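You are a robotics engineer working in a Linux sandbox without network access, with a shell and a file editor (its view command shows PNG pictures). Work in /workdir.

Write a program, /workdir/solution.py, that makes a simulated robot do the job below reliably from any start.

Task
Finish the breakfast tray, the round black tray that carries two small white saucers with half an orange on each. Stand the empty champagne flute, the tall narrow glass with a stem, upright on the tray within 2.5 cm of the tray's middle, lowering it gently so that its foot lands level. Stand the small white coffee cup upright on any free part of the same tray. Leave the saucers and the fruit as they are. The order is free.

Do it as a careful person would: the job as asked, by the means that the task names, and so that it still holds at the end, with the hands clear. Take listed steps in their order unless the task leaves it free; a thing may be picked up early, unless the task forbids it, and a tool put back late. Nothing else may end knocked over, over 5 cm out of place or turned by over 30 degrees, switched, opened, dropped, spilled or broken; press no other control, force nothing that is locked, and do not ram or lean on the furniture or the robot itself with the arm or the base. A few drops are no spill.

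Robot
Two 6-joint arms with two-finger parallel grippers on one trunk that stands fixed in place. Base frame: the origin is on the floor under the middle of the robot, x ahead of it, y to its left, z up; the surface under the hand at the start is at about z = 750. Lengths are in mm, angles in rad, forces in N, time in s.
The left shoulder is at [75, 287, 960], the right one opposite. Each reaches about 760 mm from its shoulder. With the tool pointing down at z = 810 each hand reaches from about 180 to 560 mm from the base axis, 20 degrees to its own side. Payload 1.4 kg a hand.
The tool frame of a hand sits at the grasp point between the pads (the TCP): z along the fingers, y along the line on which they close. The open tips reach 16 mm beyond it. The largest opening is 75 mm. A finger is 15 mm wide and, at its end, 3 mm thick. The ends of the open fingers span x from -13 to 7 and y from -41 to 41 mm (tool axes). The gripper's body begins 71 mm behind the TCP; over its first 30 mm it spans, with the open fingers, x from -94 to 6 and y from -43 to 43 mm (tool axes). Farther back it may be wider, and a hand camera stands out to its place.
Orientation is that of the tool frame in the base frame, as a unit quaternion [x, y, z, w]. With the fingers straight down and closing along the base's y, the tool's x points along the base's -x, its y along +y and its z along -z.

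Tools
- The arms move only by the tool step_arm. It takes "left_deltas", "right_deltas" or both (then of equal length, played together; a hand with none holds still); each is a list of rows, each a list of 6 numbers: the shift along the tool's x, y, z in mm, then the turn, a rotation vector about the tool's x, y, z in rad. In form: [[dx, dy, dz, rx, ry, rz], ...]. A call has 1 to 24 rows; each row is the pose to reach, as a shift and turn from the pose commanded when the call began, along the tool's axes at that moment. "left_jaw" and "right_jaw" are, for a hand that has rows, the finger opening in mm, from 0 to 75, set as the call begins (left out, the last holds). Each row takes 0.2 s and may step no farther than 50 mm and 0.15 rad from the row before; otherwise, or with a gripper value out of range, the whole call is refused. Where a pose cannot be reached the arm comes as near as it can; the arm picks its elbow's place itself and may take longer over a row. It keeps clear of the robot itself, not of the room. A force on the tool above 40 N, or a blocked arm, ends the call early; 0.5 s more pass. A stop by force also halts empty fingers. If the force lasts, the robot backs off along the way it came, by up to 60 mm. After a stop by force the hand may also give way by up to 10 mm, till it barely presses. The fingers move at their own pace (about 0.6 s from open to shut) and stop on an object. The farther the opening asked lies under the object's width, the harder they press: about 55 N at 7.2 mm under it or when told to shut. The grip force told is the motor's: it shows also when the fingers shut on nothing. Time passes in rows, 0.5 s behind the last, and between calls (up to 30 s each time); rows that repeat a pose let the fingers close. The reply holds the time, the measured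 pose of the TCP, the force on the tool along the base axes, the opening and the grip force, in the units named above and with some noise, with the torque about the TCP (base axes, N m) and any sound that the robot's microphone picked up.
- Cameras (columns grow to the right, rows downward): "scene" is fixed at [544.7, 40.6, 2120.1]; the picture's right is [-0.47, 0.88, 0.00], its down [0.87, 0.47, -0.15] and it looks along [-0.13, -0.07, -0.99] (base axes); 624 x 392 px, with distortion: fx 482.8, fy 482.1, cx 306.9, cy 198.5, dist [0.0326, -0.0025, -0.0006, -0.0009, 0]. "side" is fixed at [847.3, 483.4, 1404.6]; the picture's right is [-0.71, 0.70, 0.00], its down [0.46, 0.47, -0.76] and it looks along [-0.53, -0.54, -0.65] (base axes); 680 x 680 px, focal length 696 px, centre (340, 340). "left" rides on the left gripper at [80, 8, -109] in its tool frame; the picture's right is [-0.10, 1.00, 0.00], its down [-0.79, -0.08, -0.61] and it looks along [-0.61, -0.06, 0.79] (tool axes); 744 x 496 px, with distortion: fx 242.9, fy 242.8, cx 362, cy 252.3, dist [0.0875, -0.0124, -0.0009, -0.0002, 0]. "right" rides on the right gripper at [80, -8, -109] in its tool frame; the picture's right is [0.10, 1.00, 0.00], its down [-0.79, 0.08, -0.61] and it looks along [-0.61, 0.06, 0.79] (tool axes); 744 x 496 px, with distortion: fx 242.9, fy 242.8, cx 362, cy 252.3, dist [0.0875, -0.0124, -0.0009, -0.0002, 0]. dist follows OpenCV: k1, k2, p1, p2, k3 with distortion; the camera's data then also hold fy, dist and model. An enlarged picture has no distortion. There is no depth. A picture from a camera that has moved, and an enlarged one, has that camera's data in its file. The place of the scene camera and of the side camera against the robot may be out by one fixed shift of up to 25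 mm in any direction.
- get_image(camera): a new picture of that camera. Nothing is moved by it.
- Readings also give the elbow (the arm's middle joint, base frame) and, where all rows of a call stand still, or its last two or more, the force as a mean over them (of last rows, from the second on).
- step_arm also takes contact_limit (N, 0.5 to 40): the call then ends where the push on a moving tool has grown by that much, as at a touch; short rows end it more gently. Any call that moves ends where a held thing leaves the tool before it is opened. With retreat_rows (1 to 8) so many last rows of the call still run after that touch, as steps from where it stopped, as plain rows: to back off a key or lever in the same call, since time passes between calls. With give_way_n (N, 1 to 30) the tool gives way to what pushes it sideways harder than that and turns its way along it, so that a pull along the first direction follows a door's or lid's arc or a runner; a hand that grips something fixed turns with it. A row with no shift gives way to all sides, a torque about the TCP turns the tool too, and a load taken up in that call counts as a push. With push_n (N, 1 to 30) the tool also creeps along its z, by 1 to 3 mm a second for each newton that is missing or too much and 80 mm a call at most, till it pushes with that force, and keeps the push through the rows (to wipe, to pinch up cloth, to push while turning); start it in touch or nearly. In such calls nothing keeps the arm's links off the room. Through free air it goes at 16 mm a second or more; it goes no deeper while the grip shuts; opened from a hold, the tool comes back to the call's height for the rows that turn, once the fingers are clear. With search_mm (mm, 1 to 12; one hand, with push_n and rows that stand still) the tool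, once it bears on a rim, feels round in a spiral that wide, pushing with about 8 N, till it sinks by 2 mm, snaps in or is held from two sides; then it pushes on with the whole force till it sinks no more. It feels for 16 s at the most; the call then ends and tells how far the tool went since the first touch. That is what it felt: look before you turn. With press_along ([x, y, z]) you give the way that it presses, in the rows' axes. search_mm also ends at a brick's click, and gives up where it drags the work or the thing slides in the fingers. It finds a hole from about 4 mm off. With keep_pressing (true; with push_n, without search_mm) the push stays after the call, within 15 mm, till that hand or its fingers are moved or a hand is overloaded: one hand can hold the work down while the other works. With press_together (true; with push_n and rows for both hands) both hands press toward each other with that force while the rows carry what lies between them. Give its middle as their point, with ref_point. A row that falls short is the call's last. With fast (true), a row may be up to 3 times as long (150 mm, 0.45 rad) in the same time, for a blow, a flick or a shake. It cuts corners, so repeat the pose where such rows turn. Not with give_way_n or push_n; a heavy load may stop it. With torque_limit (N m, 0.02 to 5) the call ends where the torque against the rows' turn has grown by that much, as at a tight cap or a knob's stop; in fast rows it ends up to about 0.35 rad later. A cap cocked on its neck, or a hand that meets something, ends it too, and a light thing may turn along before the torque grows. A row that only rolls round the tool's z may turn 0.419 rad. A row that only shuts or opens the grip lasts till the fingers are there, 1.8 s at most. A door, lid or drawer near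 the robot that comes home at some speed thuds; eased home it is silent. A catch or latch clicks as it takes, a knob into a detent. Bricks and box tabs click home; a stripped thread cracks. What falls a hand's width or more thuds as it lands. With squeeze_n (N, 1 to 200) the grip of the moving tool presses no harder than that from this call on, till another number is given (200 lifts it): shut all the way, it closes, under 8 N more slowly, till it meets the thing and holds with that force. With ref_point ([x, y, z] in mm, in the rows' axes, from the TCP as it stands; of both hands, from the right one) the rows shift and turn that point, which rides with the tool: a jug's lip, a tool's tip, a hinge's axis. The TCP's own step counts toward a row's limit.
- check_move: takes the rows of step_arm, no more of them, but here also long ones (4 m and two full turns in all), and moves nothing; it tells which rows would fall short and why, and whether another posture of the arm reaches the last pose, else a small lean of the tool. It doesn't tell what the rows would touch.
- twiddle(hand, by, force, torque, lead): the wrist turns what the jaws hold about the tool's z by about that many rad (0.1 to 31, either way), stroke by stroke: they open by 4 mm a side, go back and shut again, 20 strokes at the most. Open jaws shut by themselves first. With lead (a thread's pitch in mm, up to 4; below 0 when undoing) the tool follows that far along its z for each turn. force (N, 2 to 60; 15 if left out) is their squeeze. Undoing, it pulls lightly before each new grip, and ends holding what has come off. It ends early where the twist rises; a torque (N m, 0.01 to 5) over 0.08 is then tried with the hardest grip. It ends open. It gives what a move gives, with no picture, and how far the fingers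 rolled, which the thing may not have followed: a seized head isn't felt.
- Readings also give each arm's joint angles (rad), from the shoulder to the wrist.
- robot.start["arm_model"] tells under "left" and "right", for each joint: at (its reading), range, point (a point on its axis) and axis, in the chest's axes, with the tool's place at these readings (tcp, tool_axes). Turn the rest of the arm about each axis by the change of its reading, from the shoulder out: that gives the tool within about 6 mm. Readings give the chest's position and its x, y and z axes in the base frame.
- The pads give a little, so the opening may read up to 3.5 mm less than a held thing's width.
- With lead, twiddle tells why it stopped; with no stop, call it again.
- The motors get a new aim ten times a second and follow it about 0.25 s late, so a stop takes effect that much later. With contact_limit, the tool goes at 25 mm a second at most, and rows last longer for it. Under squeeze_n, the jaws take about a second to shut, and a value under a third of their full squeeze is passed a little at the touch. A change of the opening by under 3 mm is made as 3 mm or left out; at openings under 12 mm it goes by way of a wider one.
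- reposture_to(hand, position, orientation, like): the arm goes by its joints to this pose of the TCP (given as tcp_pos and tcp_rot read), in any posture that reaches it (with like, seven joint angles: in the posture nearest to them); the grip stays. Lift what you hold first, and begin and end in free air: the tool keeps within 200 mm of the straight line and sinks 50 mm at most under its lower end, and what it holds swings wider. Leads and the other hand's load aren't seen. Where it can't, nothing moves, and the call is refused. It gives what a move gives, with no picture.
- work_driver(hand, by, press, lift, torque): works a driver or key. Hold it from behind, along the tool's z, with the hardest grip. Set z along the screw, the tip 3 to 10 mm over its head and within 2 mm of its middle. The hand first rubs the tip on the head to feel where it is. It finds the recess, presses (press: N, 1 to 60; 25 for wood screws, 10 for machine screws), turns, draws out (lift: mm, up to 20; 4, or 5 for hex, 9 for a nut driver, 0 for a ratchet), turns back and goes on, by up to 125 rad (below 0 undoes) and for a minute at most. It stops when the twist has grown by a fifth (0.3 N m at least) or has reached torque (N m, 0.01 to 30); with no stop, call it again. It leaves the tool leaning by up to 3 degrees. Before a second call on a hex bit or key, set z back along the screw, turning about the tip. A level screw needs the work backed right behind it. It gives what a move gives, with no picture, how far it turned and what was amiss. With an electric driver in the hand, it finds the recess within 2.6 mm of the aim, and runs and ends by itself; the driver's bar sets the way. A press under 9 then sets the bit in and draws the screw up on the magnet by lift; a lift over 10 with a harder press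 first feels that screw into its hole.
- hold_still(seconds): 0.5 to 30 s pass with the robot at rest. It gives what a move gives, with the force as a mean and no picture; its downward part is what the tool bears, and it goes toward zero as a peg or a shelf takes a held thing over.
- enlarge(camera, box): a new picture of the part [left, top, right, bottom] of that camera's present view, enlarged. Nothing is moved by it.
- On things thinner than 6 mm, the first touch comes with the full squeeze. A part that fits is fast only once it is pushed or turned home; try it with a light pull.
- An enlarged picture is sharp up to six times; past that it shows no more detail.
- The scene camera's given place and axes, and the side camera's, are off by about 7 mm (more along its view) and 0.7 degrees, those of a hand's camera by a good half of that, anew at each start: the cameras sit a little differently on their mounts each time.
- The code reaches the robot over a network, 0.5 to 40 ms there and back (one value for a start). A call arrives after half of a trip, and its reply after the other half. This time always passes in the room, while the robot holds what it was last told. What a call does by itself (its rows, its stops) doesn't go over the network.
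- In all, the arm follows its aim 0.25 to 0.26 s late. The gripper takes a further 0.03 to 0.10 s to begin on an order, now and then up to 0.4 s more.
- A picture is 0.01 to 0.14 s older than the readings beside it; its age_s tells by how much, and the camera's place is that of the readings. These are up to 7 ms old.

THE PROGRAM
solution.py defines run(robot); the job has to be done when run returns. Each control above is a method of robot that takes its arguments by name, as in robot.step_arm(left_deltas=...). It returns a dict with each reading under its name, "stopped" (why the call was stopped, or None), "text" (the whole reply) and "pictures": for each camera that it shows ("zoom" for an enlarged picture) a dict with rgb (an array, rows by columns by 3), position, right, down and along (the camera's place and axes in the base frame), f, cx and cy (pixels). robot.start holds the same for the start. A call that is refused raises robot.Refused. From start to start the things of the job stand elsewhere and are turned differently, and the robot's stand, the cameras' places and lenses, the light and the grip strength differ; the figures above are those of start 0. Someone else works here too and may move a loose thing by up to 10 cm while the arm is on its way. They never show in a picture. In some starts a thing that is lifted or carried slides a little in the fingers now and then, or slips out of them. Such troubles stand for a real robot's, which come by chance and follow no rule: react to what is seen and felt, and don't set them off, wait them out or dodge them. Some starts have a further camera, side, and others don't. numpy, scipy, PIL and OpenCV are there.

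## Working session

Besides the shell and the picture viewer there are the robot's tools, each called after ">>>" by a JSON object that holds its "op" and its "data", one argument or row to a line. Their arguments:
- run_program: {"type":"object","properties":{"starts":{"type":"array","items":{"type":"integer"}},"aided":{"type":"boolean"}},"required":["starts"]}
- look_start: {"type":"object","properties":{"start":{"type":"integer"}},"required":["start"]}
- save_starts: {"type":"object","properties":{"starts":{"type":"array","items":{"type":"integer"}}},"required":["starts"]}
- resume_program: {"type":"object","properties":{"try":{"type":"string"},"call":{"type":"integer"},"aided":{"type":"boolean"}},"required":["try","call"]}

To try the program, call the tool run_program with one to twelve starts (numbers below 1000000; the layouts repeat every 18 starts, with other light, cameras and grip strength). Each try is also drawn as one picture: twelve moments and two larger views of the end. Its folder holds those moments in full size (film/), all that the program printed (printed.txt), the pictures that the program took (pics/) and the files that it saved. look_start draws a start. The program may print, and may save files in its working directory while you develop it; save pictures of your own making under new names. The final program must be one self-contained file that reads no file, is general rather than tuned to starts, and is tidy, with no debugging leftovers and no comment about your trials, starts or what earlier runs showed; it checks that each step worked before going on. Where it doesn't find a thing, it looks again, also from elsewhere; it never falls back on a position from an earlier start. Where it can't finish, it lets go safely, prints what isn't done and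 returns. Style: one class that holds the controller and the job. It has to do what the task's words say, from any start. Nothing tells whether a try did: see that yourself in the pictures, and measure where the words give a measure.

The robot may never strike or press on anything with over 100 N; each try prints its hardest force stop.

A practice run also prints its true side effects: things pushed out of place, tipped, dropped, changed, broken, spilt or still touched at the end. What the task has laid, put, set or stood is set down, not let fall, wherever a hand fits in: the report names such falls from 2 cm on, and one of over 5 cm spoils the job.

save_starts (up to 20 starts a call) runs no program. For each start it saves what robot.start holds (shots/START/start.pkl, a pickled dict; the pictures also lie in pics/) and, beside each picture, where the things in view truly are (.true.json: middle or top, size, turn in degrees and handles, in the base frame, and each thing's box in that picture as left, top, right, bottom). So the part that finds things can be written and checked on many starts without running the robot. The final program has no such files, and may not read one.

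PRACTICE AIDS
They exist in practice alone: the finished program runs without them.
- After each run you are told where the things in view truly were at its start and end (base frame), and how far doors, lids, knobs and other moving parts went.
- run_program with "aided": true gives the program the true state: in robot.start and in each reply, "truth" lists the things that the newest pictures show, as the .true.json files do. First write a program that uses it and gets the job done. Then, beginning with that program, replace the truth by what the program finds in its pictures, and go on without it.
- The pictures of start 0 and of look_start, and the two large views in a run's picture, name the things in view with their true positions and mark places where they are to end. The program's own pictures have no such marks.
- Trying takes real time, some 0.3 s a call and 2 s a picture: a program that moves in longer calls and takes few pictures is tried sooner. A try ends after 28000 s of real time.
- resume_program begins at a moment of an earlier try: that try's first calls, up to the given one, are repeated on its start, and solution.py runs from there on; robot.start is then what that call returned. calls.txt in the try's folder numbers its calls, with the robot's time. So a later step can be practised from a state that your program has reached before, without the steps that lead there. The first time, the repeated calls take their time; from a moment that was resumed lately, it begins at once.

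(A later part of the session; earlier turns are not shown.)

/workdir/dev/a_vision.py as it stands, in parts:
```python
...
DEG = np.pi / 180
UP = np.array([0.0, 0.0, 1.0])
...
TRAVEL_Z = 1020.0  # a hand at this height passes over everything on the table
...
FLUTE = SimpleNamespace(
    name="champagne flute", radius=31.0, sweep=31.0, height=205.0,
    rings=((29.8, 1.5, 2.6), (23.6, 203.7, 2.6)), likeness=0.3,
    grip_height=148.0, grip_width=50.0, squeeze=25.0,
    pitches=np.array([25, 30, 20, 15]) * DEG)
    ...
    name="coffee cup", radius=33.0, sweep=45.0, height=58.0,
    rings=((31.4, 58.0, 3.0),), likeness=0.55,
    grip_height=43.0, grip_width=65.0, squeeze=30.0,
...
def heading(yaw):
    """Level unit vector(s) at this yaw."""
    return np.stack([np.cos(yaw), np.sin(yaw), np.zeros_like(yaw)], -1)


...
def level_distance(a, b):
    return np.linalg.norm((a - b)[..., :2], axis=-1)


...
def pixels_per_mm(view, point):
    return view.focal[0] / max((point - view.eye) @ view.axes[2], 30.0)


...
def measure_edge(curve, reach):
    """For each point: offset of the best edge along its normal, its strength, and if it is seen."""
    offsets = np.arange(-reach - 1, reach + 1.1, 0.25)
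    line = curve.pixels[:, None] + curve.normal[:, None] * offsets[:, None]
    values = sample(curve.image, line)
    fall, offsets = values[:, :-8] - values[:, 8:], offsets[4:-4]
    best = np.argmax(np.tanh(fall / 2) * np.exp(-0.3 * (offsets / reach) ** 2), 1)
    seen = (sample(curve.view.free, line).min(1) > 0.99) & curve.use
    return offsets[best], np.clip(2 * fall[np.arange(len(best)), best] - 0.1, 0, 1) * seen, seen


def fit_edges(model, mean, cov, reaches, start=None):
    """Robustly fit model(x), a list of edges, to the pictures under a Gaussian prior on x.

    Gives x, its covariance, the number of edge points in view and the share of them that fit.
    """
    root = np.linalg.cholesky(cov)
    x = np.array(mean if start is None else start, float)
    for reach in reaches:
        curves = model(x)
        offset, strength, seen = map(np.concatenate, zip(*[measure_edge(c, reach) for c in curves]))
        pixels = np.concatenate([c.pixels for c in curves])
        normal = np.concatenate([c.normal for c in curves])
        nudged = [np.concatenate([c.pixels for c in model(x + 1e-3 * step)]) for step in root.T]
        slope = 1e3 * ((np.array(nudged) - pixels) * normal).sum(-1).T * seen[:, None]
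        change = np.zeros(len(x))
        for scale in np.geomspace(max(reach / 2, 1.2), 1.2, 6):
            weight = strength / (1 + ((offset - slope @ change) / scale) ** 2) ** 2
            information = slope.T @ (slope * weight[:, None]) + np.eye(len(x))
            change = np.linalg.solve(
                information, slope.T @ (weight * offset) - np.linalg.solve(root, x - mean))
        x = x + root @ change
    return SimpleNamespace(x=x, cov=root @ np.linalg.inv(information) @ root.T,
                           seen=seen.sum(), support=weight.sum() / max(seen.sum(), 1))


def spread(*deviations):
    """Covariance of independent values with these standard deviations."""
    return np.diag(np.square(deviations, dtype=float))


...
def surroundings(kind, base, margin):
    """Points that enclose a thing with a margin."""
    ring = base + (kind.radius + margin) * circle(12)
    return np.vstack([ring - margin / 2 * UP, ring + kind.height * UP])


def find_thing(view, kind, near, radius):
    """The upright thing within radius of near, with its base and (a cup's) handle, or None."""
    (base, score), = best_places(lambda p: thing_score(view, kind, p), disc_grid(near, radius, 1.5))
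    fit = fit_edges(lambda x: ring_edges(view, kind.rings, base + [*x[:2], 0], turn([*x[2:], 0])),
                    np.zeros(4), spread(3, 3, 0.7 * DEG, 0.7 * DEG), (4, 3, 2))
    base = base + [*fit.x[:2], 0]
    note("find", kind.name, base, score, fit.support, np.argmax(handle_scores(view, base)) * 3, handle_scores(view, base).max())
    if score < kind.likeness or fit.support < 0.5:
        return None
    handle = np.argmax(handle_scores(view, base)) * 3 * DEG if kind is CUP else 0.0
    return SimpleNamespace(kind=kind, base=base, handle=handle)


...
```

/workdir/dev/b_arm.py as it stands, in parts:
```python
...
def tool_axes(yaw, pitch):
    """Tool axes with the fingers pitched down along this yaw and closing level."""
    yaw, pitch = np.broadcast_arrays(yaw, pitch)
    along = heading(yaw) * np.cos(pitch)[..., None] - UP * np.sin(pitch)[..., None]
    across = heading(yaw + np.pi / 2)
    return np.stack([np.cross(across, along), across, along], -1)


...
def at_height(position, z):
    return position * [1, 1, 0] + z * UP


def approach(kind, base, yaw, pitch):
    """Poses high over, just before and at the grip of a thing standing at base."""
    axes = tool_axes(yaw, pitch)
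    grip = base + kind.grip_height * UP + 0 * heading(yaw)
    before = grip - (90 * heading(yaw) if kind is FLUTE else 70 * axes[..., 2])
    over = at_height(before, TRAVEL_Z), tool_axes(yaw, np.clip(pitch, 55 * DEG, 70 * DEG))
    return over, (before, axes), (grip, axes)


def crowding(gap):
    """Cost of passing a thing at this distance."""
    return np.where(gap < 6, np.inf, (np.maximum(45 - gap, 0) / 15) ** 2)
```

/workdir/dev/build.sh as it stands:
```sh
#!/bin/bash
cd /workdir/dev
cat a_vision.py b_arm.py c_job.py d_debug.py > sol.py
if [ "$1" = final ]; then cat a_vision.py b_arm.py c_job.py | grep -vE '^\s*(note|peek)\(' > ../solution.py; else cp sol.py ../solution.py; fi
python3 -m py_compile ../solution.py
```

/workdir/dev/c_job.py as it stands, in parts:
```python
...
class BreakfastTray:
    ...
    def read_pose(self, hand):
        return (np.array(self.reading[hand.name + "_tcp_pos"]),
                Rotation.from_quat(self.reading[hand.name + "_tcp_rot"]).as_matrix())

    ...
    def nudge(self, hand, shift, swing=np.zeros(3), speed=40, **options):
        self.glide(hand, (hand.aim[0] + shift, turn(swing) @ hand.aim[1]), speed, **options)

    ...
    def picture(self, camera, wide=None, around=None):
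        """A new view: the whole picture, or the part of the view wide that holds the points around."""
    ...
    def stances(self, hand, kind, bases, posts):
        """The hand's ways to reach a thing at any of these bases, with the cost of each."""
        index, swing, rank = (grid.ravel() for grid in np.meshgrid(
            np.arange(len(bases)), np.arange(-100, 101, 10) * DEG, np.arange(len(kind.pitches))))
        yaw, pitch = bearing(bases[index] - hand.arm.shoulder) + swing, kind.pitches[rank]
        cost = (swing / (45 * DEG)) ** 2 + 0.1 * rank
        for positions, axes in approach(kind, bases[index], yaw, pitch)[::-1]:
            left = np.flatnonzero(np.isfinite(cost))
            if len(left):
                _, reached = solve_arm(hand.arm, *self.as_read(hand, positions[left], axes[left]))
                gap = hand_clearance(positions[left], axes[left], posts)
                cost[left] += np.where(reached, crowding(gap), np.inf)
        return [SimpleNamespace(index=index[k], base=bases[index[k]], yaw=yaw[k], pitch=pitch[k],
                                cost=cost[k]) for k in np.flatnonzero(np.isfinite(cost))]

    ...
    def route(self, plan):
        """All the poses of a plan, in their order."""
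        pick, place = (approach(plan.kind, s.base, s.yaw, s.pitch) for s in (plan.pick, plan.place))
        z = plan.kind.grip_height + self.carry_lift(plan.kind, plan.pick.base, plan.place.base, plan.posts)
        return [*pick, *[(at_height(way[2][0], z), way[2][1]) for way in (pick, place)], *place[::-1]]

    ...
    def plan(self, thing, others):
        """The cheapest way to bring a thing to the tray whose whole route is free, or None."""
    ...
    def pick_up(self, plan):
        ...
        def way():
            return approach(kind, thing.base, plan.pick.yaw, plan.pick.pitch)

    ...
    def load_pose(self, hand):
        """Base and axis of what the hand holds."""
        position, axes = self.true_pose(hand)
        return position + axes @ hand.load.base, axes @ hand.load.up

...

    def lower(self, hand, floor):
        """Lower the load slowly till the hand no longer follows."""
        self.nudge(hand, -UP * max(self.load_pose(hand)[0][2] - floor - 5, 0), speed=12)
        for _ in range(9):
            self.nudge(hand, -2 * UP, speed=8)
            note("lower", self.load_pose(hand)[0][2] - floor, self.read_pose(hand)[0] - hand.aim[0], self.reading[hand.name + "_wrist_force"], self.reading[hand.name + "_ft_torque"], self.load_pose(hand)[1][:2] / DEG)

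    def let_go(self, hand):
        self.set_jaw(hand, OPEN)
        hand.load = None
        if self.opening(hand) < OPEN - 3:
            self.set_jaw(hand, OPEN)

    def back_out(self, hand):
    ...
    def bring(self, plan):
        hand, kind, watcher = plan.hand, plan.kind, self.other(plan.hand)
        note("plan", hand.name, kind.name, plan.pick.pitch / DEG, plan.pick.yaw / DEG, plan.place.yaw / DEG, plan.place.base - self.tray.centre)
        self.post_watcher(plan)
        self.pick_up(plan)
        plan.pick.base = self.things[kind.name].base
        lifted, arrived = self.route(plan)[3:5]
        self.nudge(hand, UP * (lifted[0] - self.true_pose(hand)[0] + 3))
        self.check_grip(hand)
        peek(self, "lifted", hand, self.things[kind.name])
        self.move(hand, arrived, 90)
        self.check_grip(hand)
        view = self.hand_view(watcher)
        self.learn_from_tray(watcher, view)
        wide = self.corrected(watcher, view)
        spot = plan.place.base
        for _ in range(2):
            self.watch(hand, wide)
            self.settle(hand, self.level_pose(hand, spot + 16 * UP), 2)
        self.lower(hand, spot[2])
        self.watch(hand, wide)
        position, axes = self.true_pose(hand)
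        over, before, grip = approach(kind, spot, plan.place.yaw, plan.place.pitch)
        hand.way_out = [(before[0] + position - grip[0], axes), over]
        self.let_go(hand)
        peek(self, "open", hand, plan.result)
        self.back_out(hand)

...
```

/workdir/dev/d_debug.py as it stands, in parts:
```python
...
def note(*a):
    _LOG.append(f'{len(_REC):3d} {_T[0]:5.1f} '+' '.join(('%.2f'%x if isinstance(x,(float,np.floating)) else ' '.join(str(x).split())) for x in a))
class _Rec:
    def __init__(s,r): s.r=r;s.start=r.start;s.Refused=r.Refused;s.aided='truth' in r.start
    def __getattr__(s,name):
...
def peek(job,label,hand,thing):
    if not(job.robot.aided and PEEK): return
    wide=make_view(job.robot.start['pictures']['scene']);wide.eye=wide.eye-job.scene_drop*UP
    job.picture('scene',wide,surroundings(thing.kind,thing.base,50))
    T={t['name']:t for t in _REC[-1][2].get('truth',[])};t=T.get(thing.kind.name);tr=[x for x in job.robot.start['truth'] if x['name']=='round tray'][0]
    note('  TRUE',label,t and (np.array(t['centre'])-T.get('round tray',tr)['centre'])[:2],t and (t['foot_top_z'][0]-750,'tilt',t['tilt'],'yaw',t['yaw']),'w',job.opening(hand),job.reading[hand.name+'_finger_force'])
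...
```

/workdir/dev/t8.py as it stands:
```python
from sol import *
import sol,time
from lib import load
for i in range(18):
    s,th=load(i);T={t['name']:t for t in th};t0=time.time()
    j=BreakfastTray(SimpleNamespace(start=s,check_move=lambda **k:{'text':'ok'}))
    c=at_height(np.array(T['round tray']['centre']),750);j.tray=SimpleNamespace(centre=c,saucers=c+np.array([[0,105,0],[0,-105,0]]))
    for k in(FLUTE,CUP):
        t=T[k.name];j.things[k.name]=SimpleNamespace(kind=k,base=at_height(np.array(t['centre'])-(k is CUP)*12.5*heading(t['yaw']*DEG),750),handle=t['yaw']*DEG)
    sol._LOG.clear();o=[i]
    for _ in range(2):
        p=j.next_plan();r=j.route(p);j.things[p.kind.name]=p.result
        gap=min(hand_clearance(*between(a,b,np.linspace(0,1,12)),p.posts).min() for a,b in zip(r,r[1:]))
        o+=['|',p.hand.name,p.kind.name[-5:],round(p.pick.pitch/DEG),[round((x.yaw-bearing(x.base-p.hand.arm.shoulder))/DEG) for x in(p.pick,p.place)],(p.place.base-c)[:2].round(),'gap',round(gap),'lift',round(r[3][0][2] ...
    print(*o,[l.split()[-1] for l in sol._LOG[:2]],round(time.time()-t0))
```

View /workdir/pics/m0.png

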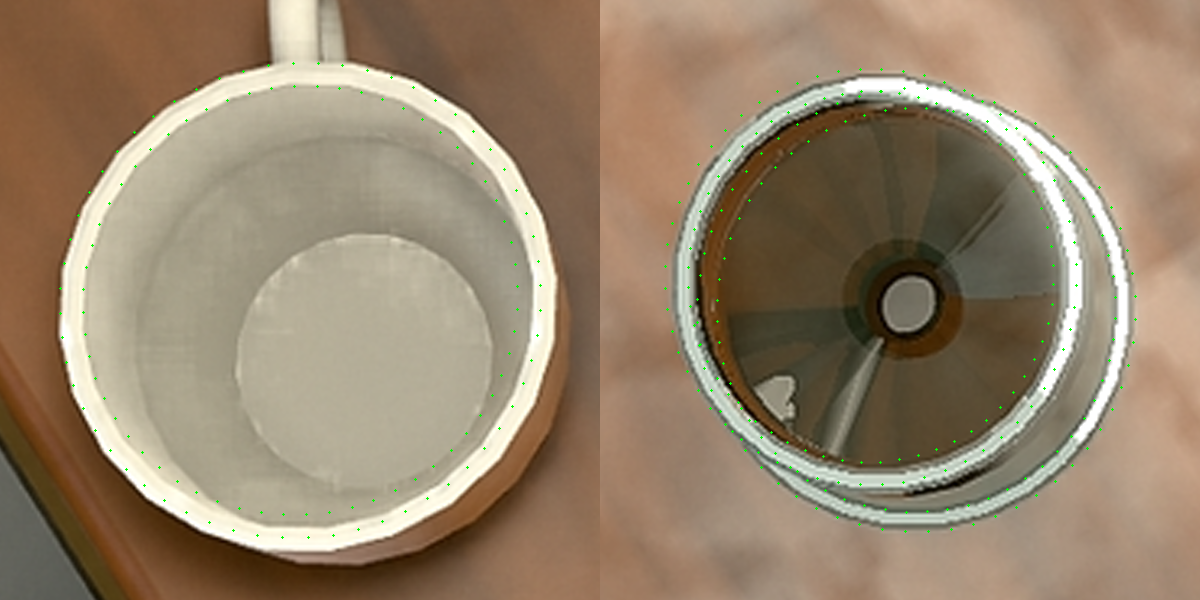

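```bash
cd /workdir/dev; cat > ed.py <<'E'
def sub(path,old,new,count=1):
    s=open(path).read()
    assert s.count(old)>=1 and (count==0 or s.count(old)==count),(path,s.count(old),old[:80])
    open(path,'w').write(s.replace(old,new))
def cut(path,first,nxt,new):
    s=open(path).read();a=s.index(first);b=s.index(nxt,a+1) if nxt else len(s)
    open(path,'w').write(s[:a]+new+s[b:])
A,B,C,D='a_vision.py','b_arm.py','c_job.py','d_debug.py'
E
cat > /tmp/e.py <<'E'
from ed import *
sub(A,"for scale in np.geomspace(max(reach / 2, 1.2), 1.2, 6):","for scale in 0.6 * np.geomspace(reach, reaches[-1], 6):")
sub(A,"np.zeros(4), spread(3, 3, 0.7 * DEG, 0.7 * DEG), (4, 3, 2))","np.zeros(4), spread(3, 3, 0.7 * DEG, 0.7 * DEG),\n                    np.array([4, 3, 2]) * max(1, 0.8 * pixels_per_mm(view, base)))")
sub(A,"(31.4, 58.0, 3.0)","(31.8, 58.0, 3.0)")
sub(A,"((29.8, 1.5, 2.6), (23.6, 203.7, 2.6))","((29.8, 1.5, 2.3), (23.8, 203.7, 2.3))")
cut(B,"def approach(","def crowding",'''def approach(arm, kind, base, yaw, pitch):
    """Poses high over, just before and at the grip of a thing standing at base."""
    axes = tool_axes(yaw, pitch)
    grip = base + kind.grip_height * UP + 0 * heading(yaw)
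    before = grip - (90 * heading(yaw) if kind is FLUTE else 70 * axes[..., 2])
    too_far = np.maximum(level_distance(before, arm.shoulder) - 500, 0)[..., None]
    over = (at_height(before - too_far * heading(yaw), TRAVEL_Z),
            tool_axes(yaw, np.clip(pitch, 55 * DEG, 70 * DEG)))
    return over, (before, axes), (grip, axes)


''')
sub(C,"approach(kind, bases[index]","approach(hand.arm, kind, bases[index]")
sub(C,"approach(plan.kind, s.base, s.yaw, s.pitch) for s in (plan.pick, plan.place))","approach(plan.hand.arm, plan.kind, stance.base, stance.yaw, stance.pitch)\n                       for stance in (plan.pick, plan.place))")
sub(C,"approach(kind, thing.base","approach(hand.arm, kind, thing.base")
sub(C,"approach(kind, spot,","approach(hand.arm, kind, spot,")
cut(C,"    def lower(","    def let_go",'''    def lower(self, hand, floor):
        """Lower the load slowly till the hand stops following: then the floor bears it."""
        self.nudge(hand, -UP * max(self.load_pose(hand)[0][2] - floor - 7, 0), speed=12)
        heights = [self.load_pose(hand)[0][2] - floor]
        while len(heights) < 20:
            self.nudge(hand, -2 * UP, speed=6)
            heights.append(self.load_pose(hand)[0][2] - floor)
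            note("lower", heights[-1], self.read_pose(hand)[0] - hand.aim[0], self.reading[hand.name + "_wrist_force"], self.load_pose(hand)[1][:2] / DEG)
            if len(heights) > 2 and heights[-1] < 4 and heights[-3] - heights[-1] < 1:
                return
        raise RuntimeError("the load does not come to rest")

''')
sub(D,"            return o\n        return call",'''            if s.aided:
                for t in o.get('truth',[]):
                    if t['name'] in('champagne flute','coffee cup','round tray'):
                        old=s.last.get(t['name']);now=(tuple(t['centre']),t['tilt'])
                        if old!=now and t['name']!=s.peeking: note('  truth',t['name'],*now,t['yaw'])
                        s.last[t['name']]=now
            return o
        return call''')
sub(D,"s.aided='truth' in r.start","s.aided='truth' in r.start;s.last={};s.peeking=None")
sub(D,"    job.picture('scene',wide,surroundings(thing.kind,thing.base,50))","    job.robot.peeking=thing.kind.name;job.picture('scene',wide,surroundings(thing.kind,thing.base,50));job.robot.peeking=None")
E
PYTHONPATH=. python3 /tmp/e.py && ./build.sh && sed -i 's/for i in range(18)/for i in range(11,18)/' t8.py && python3 t8.py
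```

```text
11 | left e cup 55 [-30, 0] [-112.    0.] gap 57 lift 40 | right flute 25 [0, 0] [0. 0.] gap 45 lift 58 ['0.47', '0.47'] 6
12 | right e cup 55 [0, 0] [-110.   19.] gap 49 lift 40 | right flute 25 [0, 0] [0. 0.] gap 66 lift 58 ['0.12', '0.00'] 6
13 | right e cup 55 [-10, 0] [-110.   19.] gap 45 lift 40 | right flute 25 [0, 0] [0. 0.] gap 65 lift 58 ['0.18', '0.05'] 6
14 | left flute 25 [0, 0] [0. 0.] gap 82 lift 58 | left e cup 48 [0, 0] [-110.   19.] gap 45 lift 40 ['0.40', '1.50'] 8
15 | right e cup 55 [30, 0] [-110.   19.] gap 63 lift 40 | right flute 25 [0, 0] [0. 0.] gap 64 lift 58 ['0.65', '0.44'] 6
16 | right e cup 55 [0, 0] [-110.   19.] gap 70 lift 40 | right flute 25 [0, 0] [0. 0.] gap 60 lift 58 ['0.07', '0.00'] 6
17 | right e cup 55 [-20, 0] [-110.   19.] gap 68 lift 40 | right flute 25 [0, 0] [0. 0.] gap 64 lift 58 ['0.34', '0.20'] 6
```

>>> {"op": "run_program", "data": {
  "starts": [0,1,2,3],
  "aided": true
}}

```text
start 0: the program ran to its end; ended at 127 s after 141 calls; force stops 0; side effects: none; picture: runs/007_start0/film.png
truly, at the start (base frame, mm): champagne flute middle [421.0, -202.0, 852.0], turned -179.0 degrees; round tray middle [480.0, 50.0, 762.0], turned 180.0 degrees; coffee cup middle [282.0, -207.0, 779.0], turned -138.0 degrees; orange half middle [480.0, 155.0, 774.0], turned 180.0 degrees; saucer middle [480.0, 155.0, 756.0], turned 180.0 degrees; orange half middle [480.0, -55.0, 774.0], turned 180.0 degrees; saucer middle [480.0, -55.0, 756.0], turned 180.0 degrees
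truly, at the end (base frame, mm): champagne flute middle [480.0, 56.0, 856.0], turned -155.0 degrees; round tray middle [480.0, 50.0, 762.0], turned 180.0 degrees; coffee cup middle [364.0, 25.0, 783.0], turned -134.0 degrees
Setback: no thing that is left can be found and reached.
Setback: no thing that is left can be found and reached.

start 1: the program ran to its end; ended at 77 s after 110 calls; force stops 0; side effects: none; picture: runs/007_start1/film.png
truly, at the start (base frame, mm): champagne flute middle [444.0, -128.0, 852.0], turned -136.0 degrees; round tray middle [480.0, 150.0, 762.0], turned 180.0 degrees; coffee cup middle [336.0, -140.0, 779.0], turned -95.0 degrees; orange half middle [480.0, 45.0, 774.0], turned 180.0 degrees; saucer middle [480.0, 45.0, 756.0], turned 180.0 degrees; orange half middle [480.0, 255.0, 774.0], turned 180.0 degrees; saucer middle [480.0, 255.0, 756.0], turned 180.0 degrees
truly, at the end (base frame, mm): champagne flute middle [444.0, -128.0, 852.0], turned -136.0 degrees; round tray middle [480.0, 150.0, 762.0], turned 180.0 degrees; coffee cup middle [376.0, 131.0, 783.0], turned -113.0 degrees; orange half middle [480.0, 255.0, 774.0], turned 180.0 degrees; saucer middle [480.0, 255.0, 756.0], turned 180.0 degrees
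Setback: no thing that is left can be found and reached.
Setback: no thing that is left can be found and reached.
Setback: no thing that is left can be found and reached.

start 2: the program ran to its end; ended at 72 s after 97 calls; force stops 0; side effects: cup is still touched; picture: runs/007_start2/film.png
truly, at the start (base frame, mm): champagne flute middle [589.0, -154.0, 852.0], turned 140.0 degrees; round tray middle [530.0, 100.0, 762.0], turned 180.0 degrees; coffee cup middle [339.0, -198.0, 779.0], turned 153.0 degrees; orange half middle [530.0, -5.0, 774.0], turned 180.0 degrees; saucer middle [530.0, -5.0, 756.0], turned 180.0 degrees; orange half middle [530.0, 205.0, 774.0], turned 180.0 degrees; saucer middle [530.0, 205.0, 756.0], turned 180.0 degrees
truly, at the end (base frame, mm): champagne flute middle [589.0, -154.0, 852.0], turned 140.0 degrees; round tray middle [530.0, 100.0, 762.0], turned 180.0 degrees; coffee cup middle [422.0, 110.0, 783.0], turned -138.0 degrees; orange half middle [530.0, 205.0, 774.0], turned 180.0 degrees; saucer middle [530.0, 205.0, 756.0], turned 180.0 degrees; orange half middle [530.0, -5.0, 774.0], turned 180.0 degrees; saucer middle [530.0, -5.0, 756.0], turned 180.0 degrees; beer mat middle [733.0, 320.0, 751.0], turned -94.0 degrees; beer mat middle [805.0, -120.0, 751.0], turned -35.0 degrees
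Setback: the load does not come to rest.

start 3: the program ran to its end; ended at 151 s after 291 calls; force stops 0; side effects: none; picture: runs/007_start3/film.png
truly, at the start (base frame, mm): champagne flute middle [449.0, -163.0, 852.0], turned -155.0 degrees; round tray middle [480.0, 100.0, 762.0], turned 180.0 degrees; coffee cup middle [255.0, -172.0, 779.0], turned -41.0 degrees; orange half middle [480.0, 205.0, 774.0], turned 180.0 degrees; saucer middle [480.0, 205.0, 756.0], turned 180.0 degrees; orange half middle [480.0, -5.0, 774.0], turned 180.0 degrees; saucer middle [480.0, -5.0, 756.0], turned 180.0 degrees
truly, at the end (base frame, mm): champagne flute middle [477.0, 105.0, 856.0], turned -134.0 degrees; round tray middle [480.0, 100.0, 762.0], turned 180.0 degrees; coffee cup middle [375.0, 89.0, 783.0], turned 64.0 degrees; orange half middle [480.0, 205.0, 774.0], turned 180.0 degrees; saucer middle [480.0, 205.0, 756.0], turned 180.0 degrees
Setback: no thing that is left can be found and reached.
Setback: no thing that is left can be found and reached.
```

```bash
cd /workdir; for s in 0 2; do echo == $s; grep -v -E 'mount|tray \[' runs/007_start$s/log.txt | cut -c1-150| head -95; done
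```

```text
== 0
  1   1.5 truth champagne flute (421.0, -202.0, 852.0) 0 -179.00
  1   1.5 truth round tray (480.0, 50.0, 762.0) 0 180.00
  1   1.5 truth coffee cup (282.0, -207.0, 779.0) 0 -138.00
  7   9.1 find champagne flute [ 418.2 -209.7 750. ] 0.49 0.75 285 0.32
  8   9.1 find coffee cup [ 284.8 -208.9 750. ] 0.96 0.54 222 0.80
 10  15.0 learn right [-0.5 -6.6 -0.7] [-1.1 -0.9 -1.6] [] 150 0.91
 12  18.5 learn left [-1.6 -6.8 -0.9] [0.2 1.2 1.2] [] 157 0.84
 13  18.5 TEXT check_move None ['left hand would fall short: row 1, 2, 3, 4, 5, 6, 7 (row 1: the arm would meet the other arm; short by 141.0 mm and 0
 14  18.5 TEXT check_move None ['left hand would fall short: row 1, 2, 3, 4 (row 1: the arm would meet the other arm; short by 141.0 mm and 0.297 rad;
 15  18.5 TEXT check_move None ['left hand would fall short: row 1, 2, 3, 4, 5 (row 1: the arm would meet the other arm; short by 134.0 mm and 0.367 r
 16  18.5 TEXT check_move None ['left hand would fall short: row 1, 2, 3, 4 (row 1: the arm would meet the other arm; short by 134.0 mm and 0.367 rad;
 17  18.5 TEXT check_move None ['left hand would fall short: row 1, 2, 3, 4, 5 (row 1: the arm would meet the other arm; short by 149.0 mm and 0.227 r
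 18  18.5 TEXT check_move None ['left hand would fall short: row 1, 2, 3, 4 (row 1: the arm would meet the other arm; short by 149.0 mm and 0.227 rad;
 20  18.5 TEXT check_move None ["right hand would fall short: row 3 (row 3: the arm would meet the robot's body; short by 39.0 mm and 0.0 rad; another
 21  18.5 TEXT check_move None ["right hand would fall short: row 3 (row 3: the arm would meet the robot's body; short by 39.0 mm and 0.0 rad; another
 22  18.5 order champagne flute 0.12 0.44
 23  18.5 TEXT check_move None ["right hand would fall short: row 3, 8 (row 3: the arm would meet the robot's body; short by 39.0 mm and 0.0 rad; anot
 24  18.5 TEXT check_move None ["right hand would fall short: row 3 (row 3: the arm would meet the robot's body; short by 39.0 mm and 0.0 rad; another
 25  18.5 TEXT check_move None ['right hand would fall short: row 8 (row 8: the arm would meet the other arm; short by 160.0 mm and 0.0 rad; another p
 27  18.5 TEXT check_move None ['right hand would fall short: row 8 (row 8: the arm would meet the other arm; short by 130.0 mm and 0.0 rad; another p
 30  18.5 TEXT check_move None ['left hand would fall short: row 1, 2, 3, 4, 5, 6, 7 (row 1: the arm would meet the other arm; short by 141.0 mm and 0
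 31  18.5 TEXT check_move None ['left hand would fall short: row 1, 2, 3, 4 (row 1: the arm would meet the other arm; short by 141.0 mm and 0.297 rad;
 32  18.5 TEXT check_move None ['left hand would fall short: row 1, 2, 3, 4, 5 (row 1: the arm would meet the other arm; short by 149.0 mm and 0.227 r
 33  18.5 TEXT check_move None ['left hand would fall short: row 1, 2, 3, 4 (row 1: the arm would meet the other arm; short by 149.0 mm and 0.227 rad;
 34  18.5 order coffee cup 0.26 0.35
 34  18.5 plan right coffee cup 55.00 42.04 46.34 [-110.3 -19.4 4. ]
 37  26.6 learn left [-0.2 -0.9 0.6] [-0.1 -0.3 -0.3] [] 161 0.82
 39  28.6 learn right [-0.5 0.5 0.9] [ 0.3 -0.2 0.3] [] 144 0.90
 39  28.6 sight coffee cup [3. 3. 0.] 1.00
 39  28.6 learn right [ 0.8 -0.6 -3.4] [ 0.2 -0.3 0.2] [ 0.8 -0.3] 94 0.72
 42  31.8 learn right [-0.8 -0.6 0.8] [0.1 0.1 0. ] [] 94 0.75
 42  31.8 sight coffee cup [-2. -2. 0.] 0.85
 42  31.8 learn right [-0. 0.2 0. ] [-0. -0. -0.] [0.4 0.2] 120 0.82
 43  31.8 learn right [-0. -0.2 0.1] [0. 0. 0.] [] 94 0.73
 43  31.8 sight coffee cup [0. 0. 0.] 0.86
 43  31.8 learn right [ 0. 0.1 -0. ] [-0. -0. -0.] [0.1 0.1] 120 0.82
 48  36.6 TRUE grip [-198. -257.] (0.0, 'tilt', 0, 'yaw', -138.0) w 74.90 0.10
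 49  39.2 truth coffee cup (282.0, -208.0, 779.0) 0 -138.00
 50  39.2 TRUE shut [-198. -258.] (0.0, 'tilt', 0, 'yaw', -138.0) w 63.70 27.30
 51  41.0 truth coffee cup (279.0, -209.0, 818.0) 1 -138.00
 52  41.0 TRUE lifted [-201. -259.] (38.0, 'tilt', 1, 'yaw', -138.0) w 63.70 27.10
 53  44.3 truth coffee cup (359.0, 20.0, 817.0) 1 -134.00
 54  44.3 learn left [-0.1 0.1 0.1] [ 0. -0. -0.] [] 161 0.72
 55  44.3 watch [ 4.5 2.7 -3. ] [ 4.8 -2.1] 0.19 base [-108.4 -16.8 36.9] tilt [-1.6 -4.4]
 56  44.3 TRUE watch [-121. -30.] (37.0, 'tilt', 1, 'yaw', -134.0) w 63.70 26.70
 57  45.7 truth coffee cup (362.0, 24.0, 803.0) 1 -134.00
 58  46.5 truth coffee cup (363.0, 25.0, 800.0) 0 -134.00
 59  47.2 truth coffee cup (362.0, 24.0, 798.0) 0 -134.00
 60  47.2 watch [ 0.3 1.4 -1.7] [-1.9 0.7] 0.31 base [-110.2 -19.5 18.6] tilt [0.6 2. ]
 61  47.2 TRUE watch [-118. -26.] (18.0, 'tilt', 0, 'yaw', -134.0) w 63.70 26.60
 62  48.6 truth coffee cup (362.0, 24.0, 788.0) 0 -134.00
 63  49.6 truth coffee cup (362.0, 24.0, 785.0) 0 -134.00
 63  49.6 lower 3.48 [-2.8 -1.4 0.3] [-0.1, 0.3, 0.6] [-0. 0.]
 64  50.5 truth coffee cup (362.0, 24.0, 784.0) 0 -134.00
 64  50.5 lower 2.39 [-2.5 -1.1 1.2] [0.0, -0.2, 0.6] [ 0. -0.1]
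 65  51.5 truth coffee cup (362.0, 24.0, 783.0) 0 -134.00
 65  51.5 lower 1.88 [-2.3 -1. 2.7] [-0.3, -0.9, 1.6] [-0.1 -0.1]
 66  52.4 truth coffee cup (363.0, 25.0, 783.0) 0 -134.00
 66  52.4 lower 1.78 [-1.8 -0.1 4.6] [0.4, 0.5, 2.8] [-0.3 -0.3]
 67  52.4 watch [ 2.3 -1.9 -5.6] [-1.3 -0.6] 0.35 base [-106.5 -21. 0.2] tilt [-0.9 1. ]
 68  52.4 TRUE watch [-117. -25.] (4.0, 'tilt', 0, 'yaw', -134.0) w 63.70 26.40
 69  54.8 truth coffee cup (364.0, 25.0, 783.0) 0 -134.00
 70  54.8 TRUE open [-116. -25.] (4.0, 'tilt', 0, 'yaw', -134.0) w 74.60 0.00
 77  67.8 find champagne flute [ 418.2 -209.7 750. ] 0.48 0.75 285 0.32
 78  67.8 find coffee cup [ 397.5 -236.6 750. ] 0.22 0.17 93 0.47
 79  67.8 find coffee cup [ 740.6 -158.7 750. ] 0.33 0.23 291 0.28
 80  67.8 find coffee cup [ 378.9 -368.6 750. ] 0.19 0.08 312 0.26
 81  67.8 find coffee cup [ 449.6 -368.6 750. ] 0.22 0.08 228 0.34
 82  67.8 order champagne flute 0.00 0.00
 82  67.8 plan right champagne flute 25.00 14.14 39.29 [0. 0. 4.]
 85  74.7 learn left [0.3 1. 0. ] [ 0.1 -0.1 0.2] [] 159 0.86
 87  77.8 learn right [-0.6 0.4 2.1] [-0.2 0.1 -0.1] [] 148 0.89
 87  77.8 sight champagne flute [1. 1. 0.] 0.93
 87  77.8 learn right [-0.7 0.5 1.2] [-0.1 -0. -0.1] [-0.5 -0.4] 120 0.85
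 89  79.8 learn right [-0.7 -1.3 0.9] [0.4 0.2 0.4] [] 128 0.58
 89  79.8 sight champagne flute [0. 0. 0.] 1.00
 89  79.8 learn right [-0.9 -0.3 0.8] [-0.1 0.1 -0.1] [ 0.8 -0.1] 82 0.84
 90  79.8 learn right [ 0.4 -0.3 -0.1] [0. 0. 0.1] [] 128 0.59
 90  79.8 sight champagne flute [0. 0. 0.] 1.00
 90  79.8 learn right [-0.3 -0.1 0.3] [-0. 0. -0.] [ 0.2 -0.2] 82 0.85
 96  85.5 TRUE grip [ -59. -252.] (0.0, 'tilt', 0, 'yaw', -179.0) w 74.60 0.10
 97  88.8 truth champagne flute (421.0, -202.0, 853.0) 0 -179.00
 98  88.8 TRUE shut [ -59. -252.] (0.0, 'tilt', 0, 'yaw', -179.0) w 50.40 21.20
 99  91.0 truth champagne flute (416.0, -203.0, 899.0) 2 -179.00
100  91.0 TRUE lifted [ -64. -253.] (45.0, 'tilt', 2, 'yaw', -179.0) w 50.40 21.60
101  94.6 truth champagne flute (474.0, 42.0, 899.0) 2 -155.00
102  94.6 learn left [-0.1 0.2 0.1] [-0. -0. -0.] [] 160 0.83
103  94.6 watch [ 1.2 -3.1 -7. ] [-0.8 -0. ] 0.68 base [ -6.1 -14.1 42.4] tilt [1.2 1.7]
104  94.6 TRUE watch [-6. -8.] (45.0, 'tilt', 2, 'yaw', -155.0) w 50.40 21.50
105  96.0 truth champagne flute (478.0, 52.0, 885.0) 1 -155.00
106  96.7 truth champagne flute (477.0, 53.0, 878.0) 1 -154.00
107  97.4 truth champagne flute (477.0, 54.0, 876.0) 0 -155.00
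108  97.4 watch [-0.4 0.8 -0. ] [0.2 0.3] 0.81 base [-1.9 1.3 19.7] tilt [ 0.6 -0. ]
109  97.4 TRUE watch [-3. 4.] (23.0, 'tilt', 0, 'yaw', -155.0) w 50.40 20.90
110  98.9 truth champagne flute (477.0, 53.0, 868.0) 0 -155.00
== 2
  1   1.4 truth champagne flute (589.0, -154.0, 852.0) 0 140.00
  1   1.4 truth round tray (530.0, 100.0, 762.0) 0 180.00
  1   1.4 truth coffee cup (339.0, -198.0, 779.0) 0 153.00
  7   9.7 find champagne flute [ 570.8 -143. 750. ] 0.50 0.63 171 0.20
  8   9.7 find coffee cup [ 327.4 -192.7 750. ] 0.99 0.68 147 0.79
 10  16.1 learn right [-10. 0.1 -9. ] [-5.8 1.8 1.3] [] 146 0.87
 12  19.4 learn left [-20.5 9.7 0.4] [-2.7 1.8 3.8] [] 142 0.89
 13  19.4 TEXT check_move None ['left hand would fall short: row 1, 2, 3, 4, 5 (row 1: the arm would meet the other arm; short by 166.0 mm and 0.297 r
 14  19.4 TEXT check_move None ['left hand would fall short: row 1, 2, 3, 4 (row 1: the arm would meet the other arm; short by 166.0 mm and 0.297 rad;
 15  19.4 TEXT check_move None ['left hand would fall short: row 1, 2, 3, 4, 5 (row 1: the arm would meet the other arm; short by 131.0 mm and 0.332 r
 16  19.4 TEXT check_move None ['left hand would fall short: row 1, 2, 3, 4 (row 1: the arm would meet the other arm; short by 131.0 mm and 0.332 rad;
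 17  19.4 TEXT check_move None ['left hand would fall short: row 1, 2, 3, 4, 5 (row 1: the arm would meet the other arm; short by 186.0 mm and 0.244 r
 18  19.4 TEXT check_move None ['left hand would fall short: row 1, 2, 3, 4 (row 1: the arm would meet the other arm; short by 186.0 mm and 0.244 rad;
 20  19.4 TEXT check_move None ['left hand would fall short: row 1, 2, 3, 4, 5, 6, 7, 8 (row 1: the arm would meet the other arm; short by 233.0 mm an
 21  19.4 TEXT check_move None ['left hand would fall short: row 1, 2, 3, 4 (row 1: the arm would meet the other arm; short by 233.0 mm and 0.332 rad;
 22  19.4 TEXT check_move None ['left hand would fall short: row 1, 2, 3, 4, 5, 6, 7, 8 (row 1: the arm would meet the other arm; short by 225.0 mm an
 23  19.4 TEXT check_move None ['left hand would fall short: row 1, 2, 3, 4 (row 1: the arm would meet the other arm; short by 225.0 mm and 0.419 rad;
 24  19.4 TEXT check_move None ['left hand would fall short: row 1, 2, 3, 4, 5, 6, 7, 8 (row 1: the arm would meet the other arm; short by 241.0 mm an
 25  19.4 TEXT check_move None ['left hand would fall short: row 1, 2, 3, 4 (row 1: the arm would meet the other arm; short by 241.0 mm and 0.244 rad;
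 26  19.4 TEXT check_move None ['left hand would fall short: row 1, 2, 3, 4, 5, 6, 7, 8 (row 1: the arm would meet the other arm; short by 233.0 mm an
 27  19.4 TEXT check_move None ['left hand would fall short: row 1, 2, 3, 4 (row 1: the arm would meet the other arm; short by 233.0 mm and 0.332 rad;
 28  19.4 TEXT check_move None ['left hand would fall short: row 1, 2, 3, 4, 5, 6, 7, 8 (row 1: the arm would meet the other arm; short by 225.0 mm an
 29  19.4 TEXT check_move None ['left hand would fall short: row 1, 2, 3, 4 (row 1: the arm would meet the other arm; short by 225.0 mm and 0.419 rad;
 30  19.4 TEXT check_move None ['left hand would fall short: row 1, 2, 3, 4, 5, 6, 7, 8 (row 1: the arm would meet the other arm; short by 241.0 mm an
 31  19.4 TEXT check_move None ['left hand would fall short: row 1, 2, 3, 4 (row 1: the arm would meet the other arm; short by 241.0 mm and 0.244 rad;
 32  19.4 TEXT check_move None ['right hand would fall short: row 8 (row 8: the arm would meet the other arm; short by 149.0 mm and 0.0 rad; another p
 34  19.4 order champagne flute 0.06 1.14
 35  19.4 TEXT check_move None ['left hand would fall short: row 1, 2, 3, 4, 5, 6, 7, 8 (row 1: the arm would meet the other arm; short by 233.0 mm an
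 36  19.4 TEXT check_move None ['left hand would fall short: row 1, 2, 3, 4 (row 1: the arm would meet the other arm; short by 233.0 mm and 0.332 rad;
 37  19.4 TEXT check_move None ['left hand would fall short: row 1, 2, 3, 4, 5, 6, 7, 8 (row 1: the arm would meet the other arm; short by 225.0 mm an
 38  19.4 TEXT check_move None ['left hand would fall short: row 1, 2, 3, 4 (row 1: the arm would meet the other arm; short by 225.0 mm and 0.419 rad;
 39  19.4 TEXT check_move None ['left hand would fall short: row 1, 2, 3, 4, 5, 6, 7, 8 (row 1: the arm would meet the other arm; short by 241.0 mm an
 40  19.4 TEXT check_move None ['left hand would fall short: row 1, 2, 3, 4 (row 1: the arm would meet the other arm; short by 241.0 mm and 0.244 rad;
 41  19.4 TEXT check_move None ['left hand would fall short: row 1, 2, 3, 4, 5, 6, 7, 8 (row 1: the arm would meet the other arm; short by 233.0 mm an
 42  19.4 TEXT check_move None ['left hand would fall short: row 1, 2, 3, 4 (row 1: the arm would meet the other arm; short by 233.0 mm and 0.332 rad;
 43  19.4 TEXT check_move None ['left hand would fall short: row 1, 2, 3, 4, 5, 6, 7, 8 (row 1: the arm would meet the other arm; short by 225.0 mm an
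 44  19.4 TEXT check_move None ['left hand would fall short: row 1, 2, 3, 4 (row 1: the arm would meet the other arm; short by 225.0 mm and 0.419 rad;
 45  19.4 TEXT check_move None ['right hand would fall short: row 8 (row 8: the arm would meet the other arm; short by 160.0 mm and 0.0 rad; another p
 48  19.4 order coffee cup 0.81 0.81
 48  19.4 plan right coffee cup 55.00 -18.15 50.44 [-112. 0. 4.]
 51  28.6 learn left [-0.2 0.8 0.6] [-0. -0.1 -0.1] [] 156 0.82
 53  32.0 learn right [-1.2 2.1 1.2] [0.5 0. 0.7] [] 103 0.83
 53  32.0 sight coffee cup [6. 1. 0.] 0.59
 53  32.0 learn right [ 1.8 -1.2 -4.3] [ 0.3 -0.3 0.2] [0.3 0.7] 120 0.73
 57  36.0 learn right [ 0.1 -1.2 2.3] [-0. 0.1 -0.1] [] 84 0.76
 57  36.0 sight coffee cup [ 1. -2. 0.] 0.84
 57  36.0 learn right [ 1.6 0. -1.5] [ 0.1 -0.1 0.1] [-0.6 0.9] 120 0.78
 58  36.0 learn right [ 0. -0.2 0.2] [-0. 0. -0.] [] 84 0.75
 58  36.0 sight coffee cup [ 1. -1. 0.] 0.82
 58  36.0 learn right [ 0.5 -0. -0.5] [ 0. -0. 0.] [-0.9 0.9] 120 0.78
 63  40.8 TRUE grip [-191. -298.] (0.0, 'tilt', 0, 'yaw', 153.0) w 74.90 0.10
 64  43.4 truth coffee cup (340.0, -197.0, 779.0) 0 154.00
 65  43.4 TRUE shut [-190. -297.] (0.0, 'tilt', 0, 'yaw', 154.0) w 65.00 27.50
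 66  45.2 truth coffee cup (335.0, -199.0, 819.0) 1 154.00
 67  45.2 TRUE lifted [-195. -299.] (39.0, 'tilt', 1, 'yaw', 154.0) w 65.00 27.40
 68  49.4 truth coffee cup (411.0, 89.0, 813.0) 1 -139.00
 69  49.4 learn left [-0. 0. 0.3] [-0. -0.1 -0.1] [] 159 0.67
 70  49.4 watch [ 4.8 -1.1 -10.7] [-0.1 -1.2] 0.29 base [-105.8 -6.4 28.6] tilt [-1. 0.]
 71  49.4 TRUE watch [-119. -11.] (33.0, 'tilt', 1, 'yaw', -139.0) w 65.00 27.40
 72  50.6 truth coffee cup (411.0, 94.0, 800.0) 1 -139.00
 73  51.3 truth coffee cup (412.0, 96.0, 797.0) 1 -139.00
 74  52.1 truth coffee cup (411.0, 95.0, 794.0) 1 -139.00
 75  52.1 watch [ 3.4 1.9 -8.5] [ 1. -2.] 0.32 base [-107.6 2.7 11.8] tilt [-2. -0.9]
 76  52.1 TRUE watch [-119. -5.] (14.0, 'tilt', 1, 'yaw', -139.0) w 65.00 27.10
 77  53.5 truth coffee cup (411.0, 95.0, 786.0) 1 -139.00
 78  54.5 truth coffee cup (410.0, 95.0, 784.0) 1 -138.00
 78  54.5 lower 5.80 [-0.3 -1.7 1.8] [-0.3, -0.1, 0.3] [0.2 0.1]
 79  55.4 truth coffee cup (411.0, 96.0, 784.0) 1 -138.00
 79  55.4 lower 5.78 [ 0.3 -1. 3.8] [0.3, 0.3, 1.7] [ 0. -0.1]
 80  56.4 truth coffee cup (411.0, 97.0, 784.0) 1 -138.00
 80  56.4 lower 5.56 [ 0. -0.6 5.6] [-1.3, -1.0, 2.3] [-0.1 -0.1]
 81  57.3 truth coffee cup (412.0, 97.0, 783.0) 1 -138.00
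 81  57.3 lower 5.33 [1. 0.1 7.4] [0.5, -0.2, 2.0] [-0.2 -0.4]
 82  58.2 truth coffee cup (412.0, 98.0, 783.0) 1 -138.00
 82  58.2 lower 5.27 [1.4 0.9 9.4] [0.6, 0.3, 3.1] [-0.5 -0.7]
 83  59.2 truth coffee cup (412.0, 99.0, 783.0) 1 -138.00
 83  59.2 lower 5.17 [ 1.6 1. 11.3] [0.9, 0.0, 2.7] [-0.5 -0.7]
 84  60.1 truth coffee cup (413.0, 99.0, 783.0) 1 -138.00
 84  60.1 lower 5.14 [ 2.1 1.9 13.3] [-0.7, -0.8, 3.2] [-0.6 -0.9]
 85  61.0 truth coffee cup (413.0, 100.0, 783.0) 1 -138.00
 85  61.0 lower 4.94 [ 2.2 2.4 15.1] [-2.1, -3.2, 3.9] [-0.7 -0.9]
 86  62.0 truth coffee cup (414.0, 100.0, 783.0) 1 -138.00
 86  62.0 lower 4.82 [ 2.9 3. 17. ] [-0.8, -2.3, 4.0] [-0.9 -1.1]
 87  62.9 truth coffee cup (415.0, 101.0, 783.0) 1 -138.00
 87  62.9 lower 4.97 [ 3.9 3.9 19.2] [-0.4, -1.0, 5.3] [-1.1 -1.5]
 88  63.9 truth coffee cup (416.0, 103.0, 783.0) 1 -138.00
 88  63.9 lower 4.71 [ 4.7 5.6 21. ] [-0.5, -1.9, 6.0] [-1.5 -1.8]
 89  64.8 truth coffee cup (417.0, 104.0, 783.0) 1 -138.00
 89  64.8 lower 4.57 [ 5.3 6.4 22.9] [-0.7, -1.6, 4.8] [-1.7 -2.2]
 90  65.8 truth coffee cup (417.0, 105.0, 783.0) 1 -138.00
 90  65.8 lower 4.53 [ 6.3 7.5 24.9] [-0.3, -2.3, 7.4] [-1.9 -2.6]
 91  66.7 truth coffee cup (418.0, 105.0, 783.0) 1 -138.00
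 91  66.7 lower 4.33 [ 6.7 7.9 26.7] [-2.1, -2.3, 6.3] [-2. -2.6]
 92  67.6 truth coffee cup (419.0, 106.0, 783.0) 1 -138.00
 92  67.6 lower 4.39 [ 7.3 9. 28.8] [-4.3, -5.5, 7.8] [-2.2 -2.9]
```

```bash
cd /workdir/runs/007_start0/pics; ls *.png | tr '\n' ' '; cd ../../007_start2/pics; echo; ls *.png | tr '\n' ' '; cd /workdir; for s in 1 3; do echo; echo == $s; grep -E 'plan|order|PRINT|find|watch' runs/007_start$s/log.txt | cut -c1-130| head -24; done; grep TEXT runs/007_start3/log.txt | sed -E 's/.*(left|right) hand would fall short: row ([0-9]).*\(row [0-9]: ([^;]*);.*/\1 \2 \3/' | sort | uniq -c
```

```text
000_left.png 000_right.png 000_scene.png 000_side.png 006_scene.png 007_zoom.png 008_zoom.png 009_zoom.png 012_right.png 014_left.png 041_left.png 043_right.png 047_right.png 048_right.png 053_zoom.png 056_zoom.png 058_zoom.png 061_left.png 062_zoom.png 063_zoom.png 067_zoom.png 068_zoom.png 075_zoom.png 076_zoom.png 079_zoom.png 085_scene.png 086_zoom.png 087_zoom.png 088_zoom.png 089_zoom.png 090_zoom.png 091_zoom.png 096_left.png 098_right.png 101_right.png 102_right.png 109_zoom.png 111_zoom.png 114_zoom.png 116_left.png 117_zoom.png 118_zoom.png 123_zoom.png 124_zoom.png 136_zoom.png 137_zoom.png 140_zoom.png 146_scene.png 147_zoom.png 148_zoom.png 149_zoom.png 150_zoom.png 151_zoom.png 152_zoom.png 153_scene.png 154_zoom.png 155_zoom.png 156_zoom.png 157_zoom.png 158_zoom.png 159_zoom.png 
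000_left.png 000_right.png 000_scene.png 000_side.png 006_scene.png 007_zoom.png 008_zoom.png 009_zoom.png 012_right.png 014_left.png 055_left.png 057_right.png 062_right.png 063_right.png 069_zoom.png 071_zoom.png 074_zoom.png 076_left.png 077_zoom.png 078_zoom.png 083_zoom.png 084_zoom.png 108_zoom.png 
== 1
  7   8.1 find champagne flute [ 448.8 -125.4 750. ] 0.28 0.71 30 0.16
  8   8.1 find champagne flute [ 861.6 -268.3 750. ] 0.01 0.10 51 0.30
  9   8.1 find champagne flute [ 617. -305.8 750. ] 0.02 0.06 162 0.45
 10   8.1 find champagne flute [364.1 105.4 754. ] 0.03 0.08 231 0.05
 11   8.1 find coffee cup [ 341.1 -125.7 750. ] 0.91 0.68 267 0.93
 32  17.8 order coffee cup 0.84 0.84
 32  17.8 plan right coffee cup 55.00 71.80 53.96 [-110.3 -19.4 4. ]
 53  39.8 watch [ 2.3 0.9 -4.3] [ 1.9 -0.1] 0.29 base [-109.6 -22.3 34.5] tilt [ 0.3 -2. ]
 54  39.8 TRUE watch [-114. -36.] (33.0, 'tilt', 2, 'yaw', -112.0) w 65.90 26.90
 57  41.6 watch [ 3.5 1. -1.2] [-0.6 -3.3] 0.19 base [-104.8 -19.6 18.7] tilt [-3. 1.1]
 58  41.6 TRUE watch [-112. -32.] (14.0, 'tilt', 1, 'yaw', -113.0) w 65.90 26.70
 73  54.8 watch [ 1.1 0.2 -2. ] [0.6 5.3] 0.27 base [-103.9 -6. 6.1] tilt [ 3.6 -2.8]
 74  54.8 TRUE watch [-104. -20.] (3.0, 'tilt', 1, 'yaw', -113.0) w 65.90 26.60
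 83  71.1 find champagne flute [ 448.8 -125.5 750. ] 0.28 0.70 30 0.16
 84  71.1 find champagne flute [ 858.9 -269. 750. ] 0.01 0.09 54 0.19
 85  71.1 find champagne flute [ 616. -306.4 750. ] 0.02 0.05 159 0.28
 86  71.1 find champagne flute [ 571.2 -322.1 750. ] 0.02 0.00 147 0.33
 87  71.1 find coffee cup [ 448.8 -128.4 750. ] 0.43 0.22 30 0.25
 88  71.1 find coffee cup [739.5 -65.9 750. ] 0.37 0.20 222 0.12
 89  71.1 find coffee cup [ 404.7 -291.3 750. ] 0.20 0.11 222 0.57
 90  71.1 find coffee cup [ 503.4 -291.2 750. ] 0.24 0.11 42 0.17
 90  71.1 PRINT Setback: no thing that is left can be found and reached.
 93  71.1 find champagne flute [ 448.8 -125.4 750. ] 0.27 0.70 30 0.16
 94  71.1 find champagne flute [ 862.3 -269.6 750. ] 0.01 0.07 51 0.40

== 3
  7   8.4 find champagne flute [ 443.5 -169.5 750. ] 0.88 0.75 345 0.22
  8   8.4 find coffee cup [ 240.1 -173. 750. ] 0.99 0.61 324 0.83
 95  17.9 order champagne flute 0.03 100.03
171  17.9 order coffee cup 2.82 2.82
171  17.9 plan right coffee cup 69.00 -24.87 80.71 [-110.3 -19.4 4. ]
206  65.6 watch [-0. 3.3 0.7] [-1.4 0.6] 0.35 base [-116.6 -25.7 51.1] tilt [0.6 1.8]
207  65.6 TRUE watch [-110. -19.] (46.0, 'tilt', 2, 'yaw', 64.0) w 66.10 27.60
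210  68.2 watch [ 1.9 -3. -5.8] [ 1.9 -1.4] 0.32 base [-108.1 -21. 14.9] tilt [-1.5 -1.3]
211  68.2 TRUE watch [-106. -13.] (16.0, 'tilt', 1, 'yaw', 64.0) w 66.10 27.30
217  73.7 watch [ 0.7 -2.2 -3.1] [-0.5 -1.6] 0.37 base [-108.6 -20.9 4.2] tilt [-1.5 0.8]
218  73.7 TRUE watch [-105. -11.] (4.0, 'tilt', 1, 'yaw', 64.0) w 66.10 27.20
227  90.3 find champagne flute [ 443.5 -169.5 750. ] 0.88 0.75 345 0.22
228  90.3 find coffee cup [ 453.6 -197.4 750. ] 0.23 0.20 150 0.27
229  90.3 find coffee cup [382.7 456.8 750. ] 0.15 0.07 225 0.27
230  90.3 find coffee cup [ 307.6 -275.3 750. ] 0.22 0.08 42 0.29
231  90.3 find coffee cup [ 206.7 -319.6 750. ] 0.17 0.08 225 0.33
232  90.3 order champagne flute 0.00 0.00
232  90.3 plan right champagne flute 25.00 18.76 43.38 [0. 0. 4.]
257 120.6 watch [ 4.8 -5.2 -6.8] [-1.2 -0.1] 0.64 base [ -8.6 -24.1 51.1] tilt [1.6 3. ]
258 120.6 TRUE watch [ -9. -16.] (53.0, 'tilt', 3, 'yaw', -131.0) w 49.00 22.30
261 123.2 watch [ 0.6 -1.1 -0.4] [0.2 0.1] 0.76 base [ 0.9 -1.2 21.9] tilt [0.2 0.3]
262 123.2 TRUE watch [-2. 2.] (26.0, 'tilt', 0, 'yaw', -131.0) w 49.00 23.20
270 130.6 watch [-0.7 1.2 -2.2] [0.6 0.3] 0.76 base [-1. 2.7 -0.1] tilt [ 0.4 -0.6]
271 130.6 TRUE watch [-3. 3.] (4.0, 'tilt', 1, 'yaw', -134.0) w 48.20 21.70
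     88 left 1 the arm would meet the other arm
      4 right 2 the arm would meet the robot's body
     30 right 3 the arm would meet the robot's body
      9 right 5 the arm would meet the other arm
      8 right 7 the arm would meet the other arm
```

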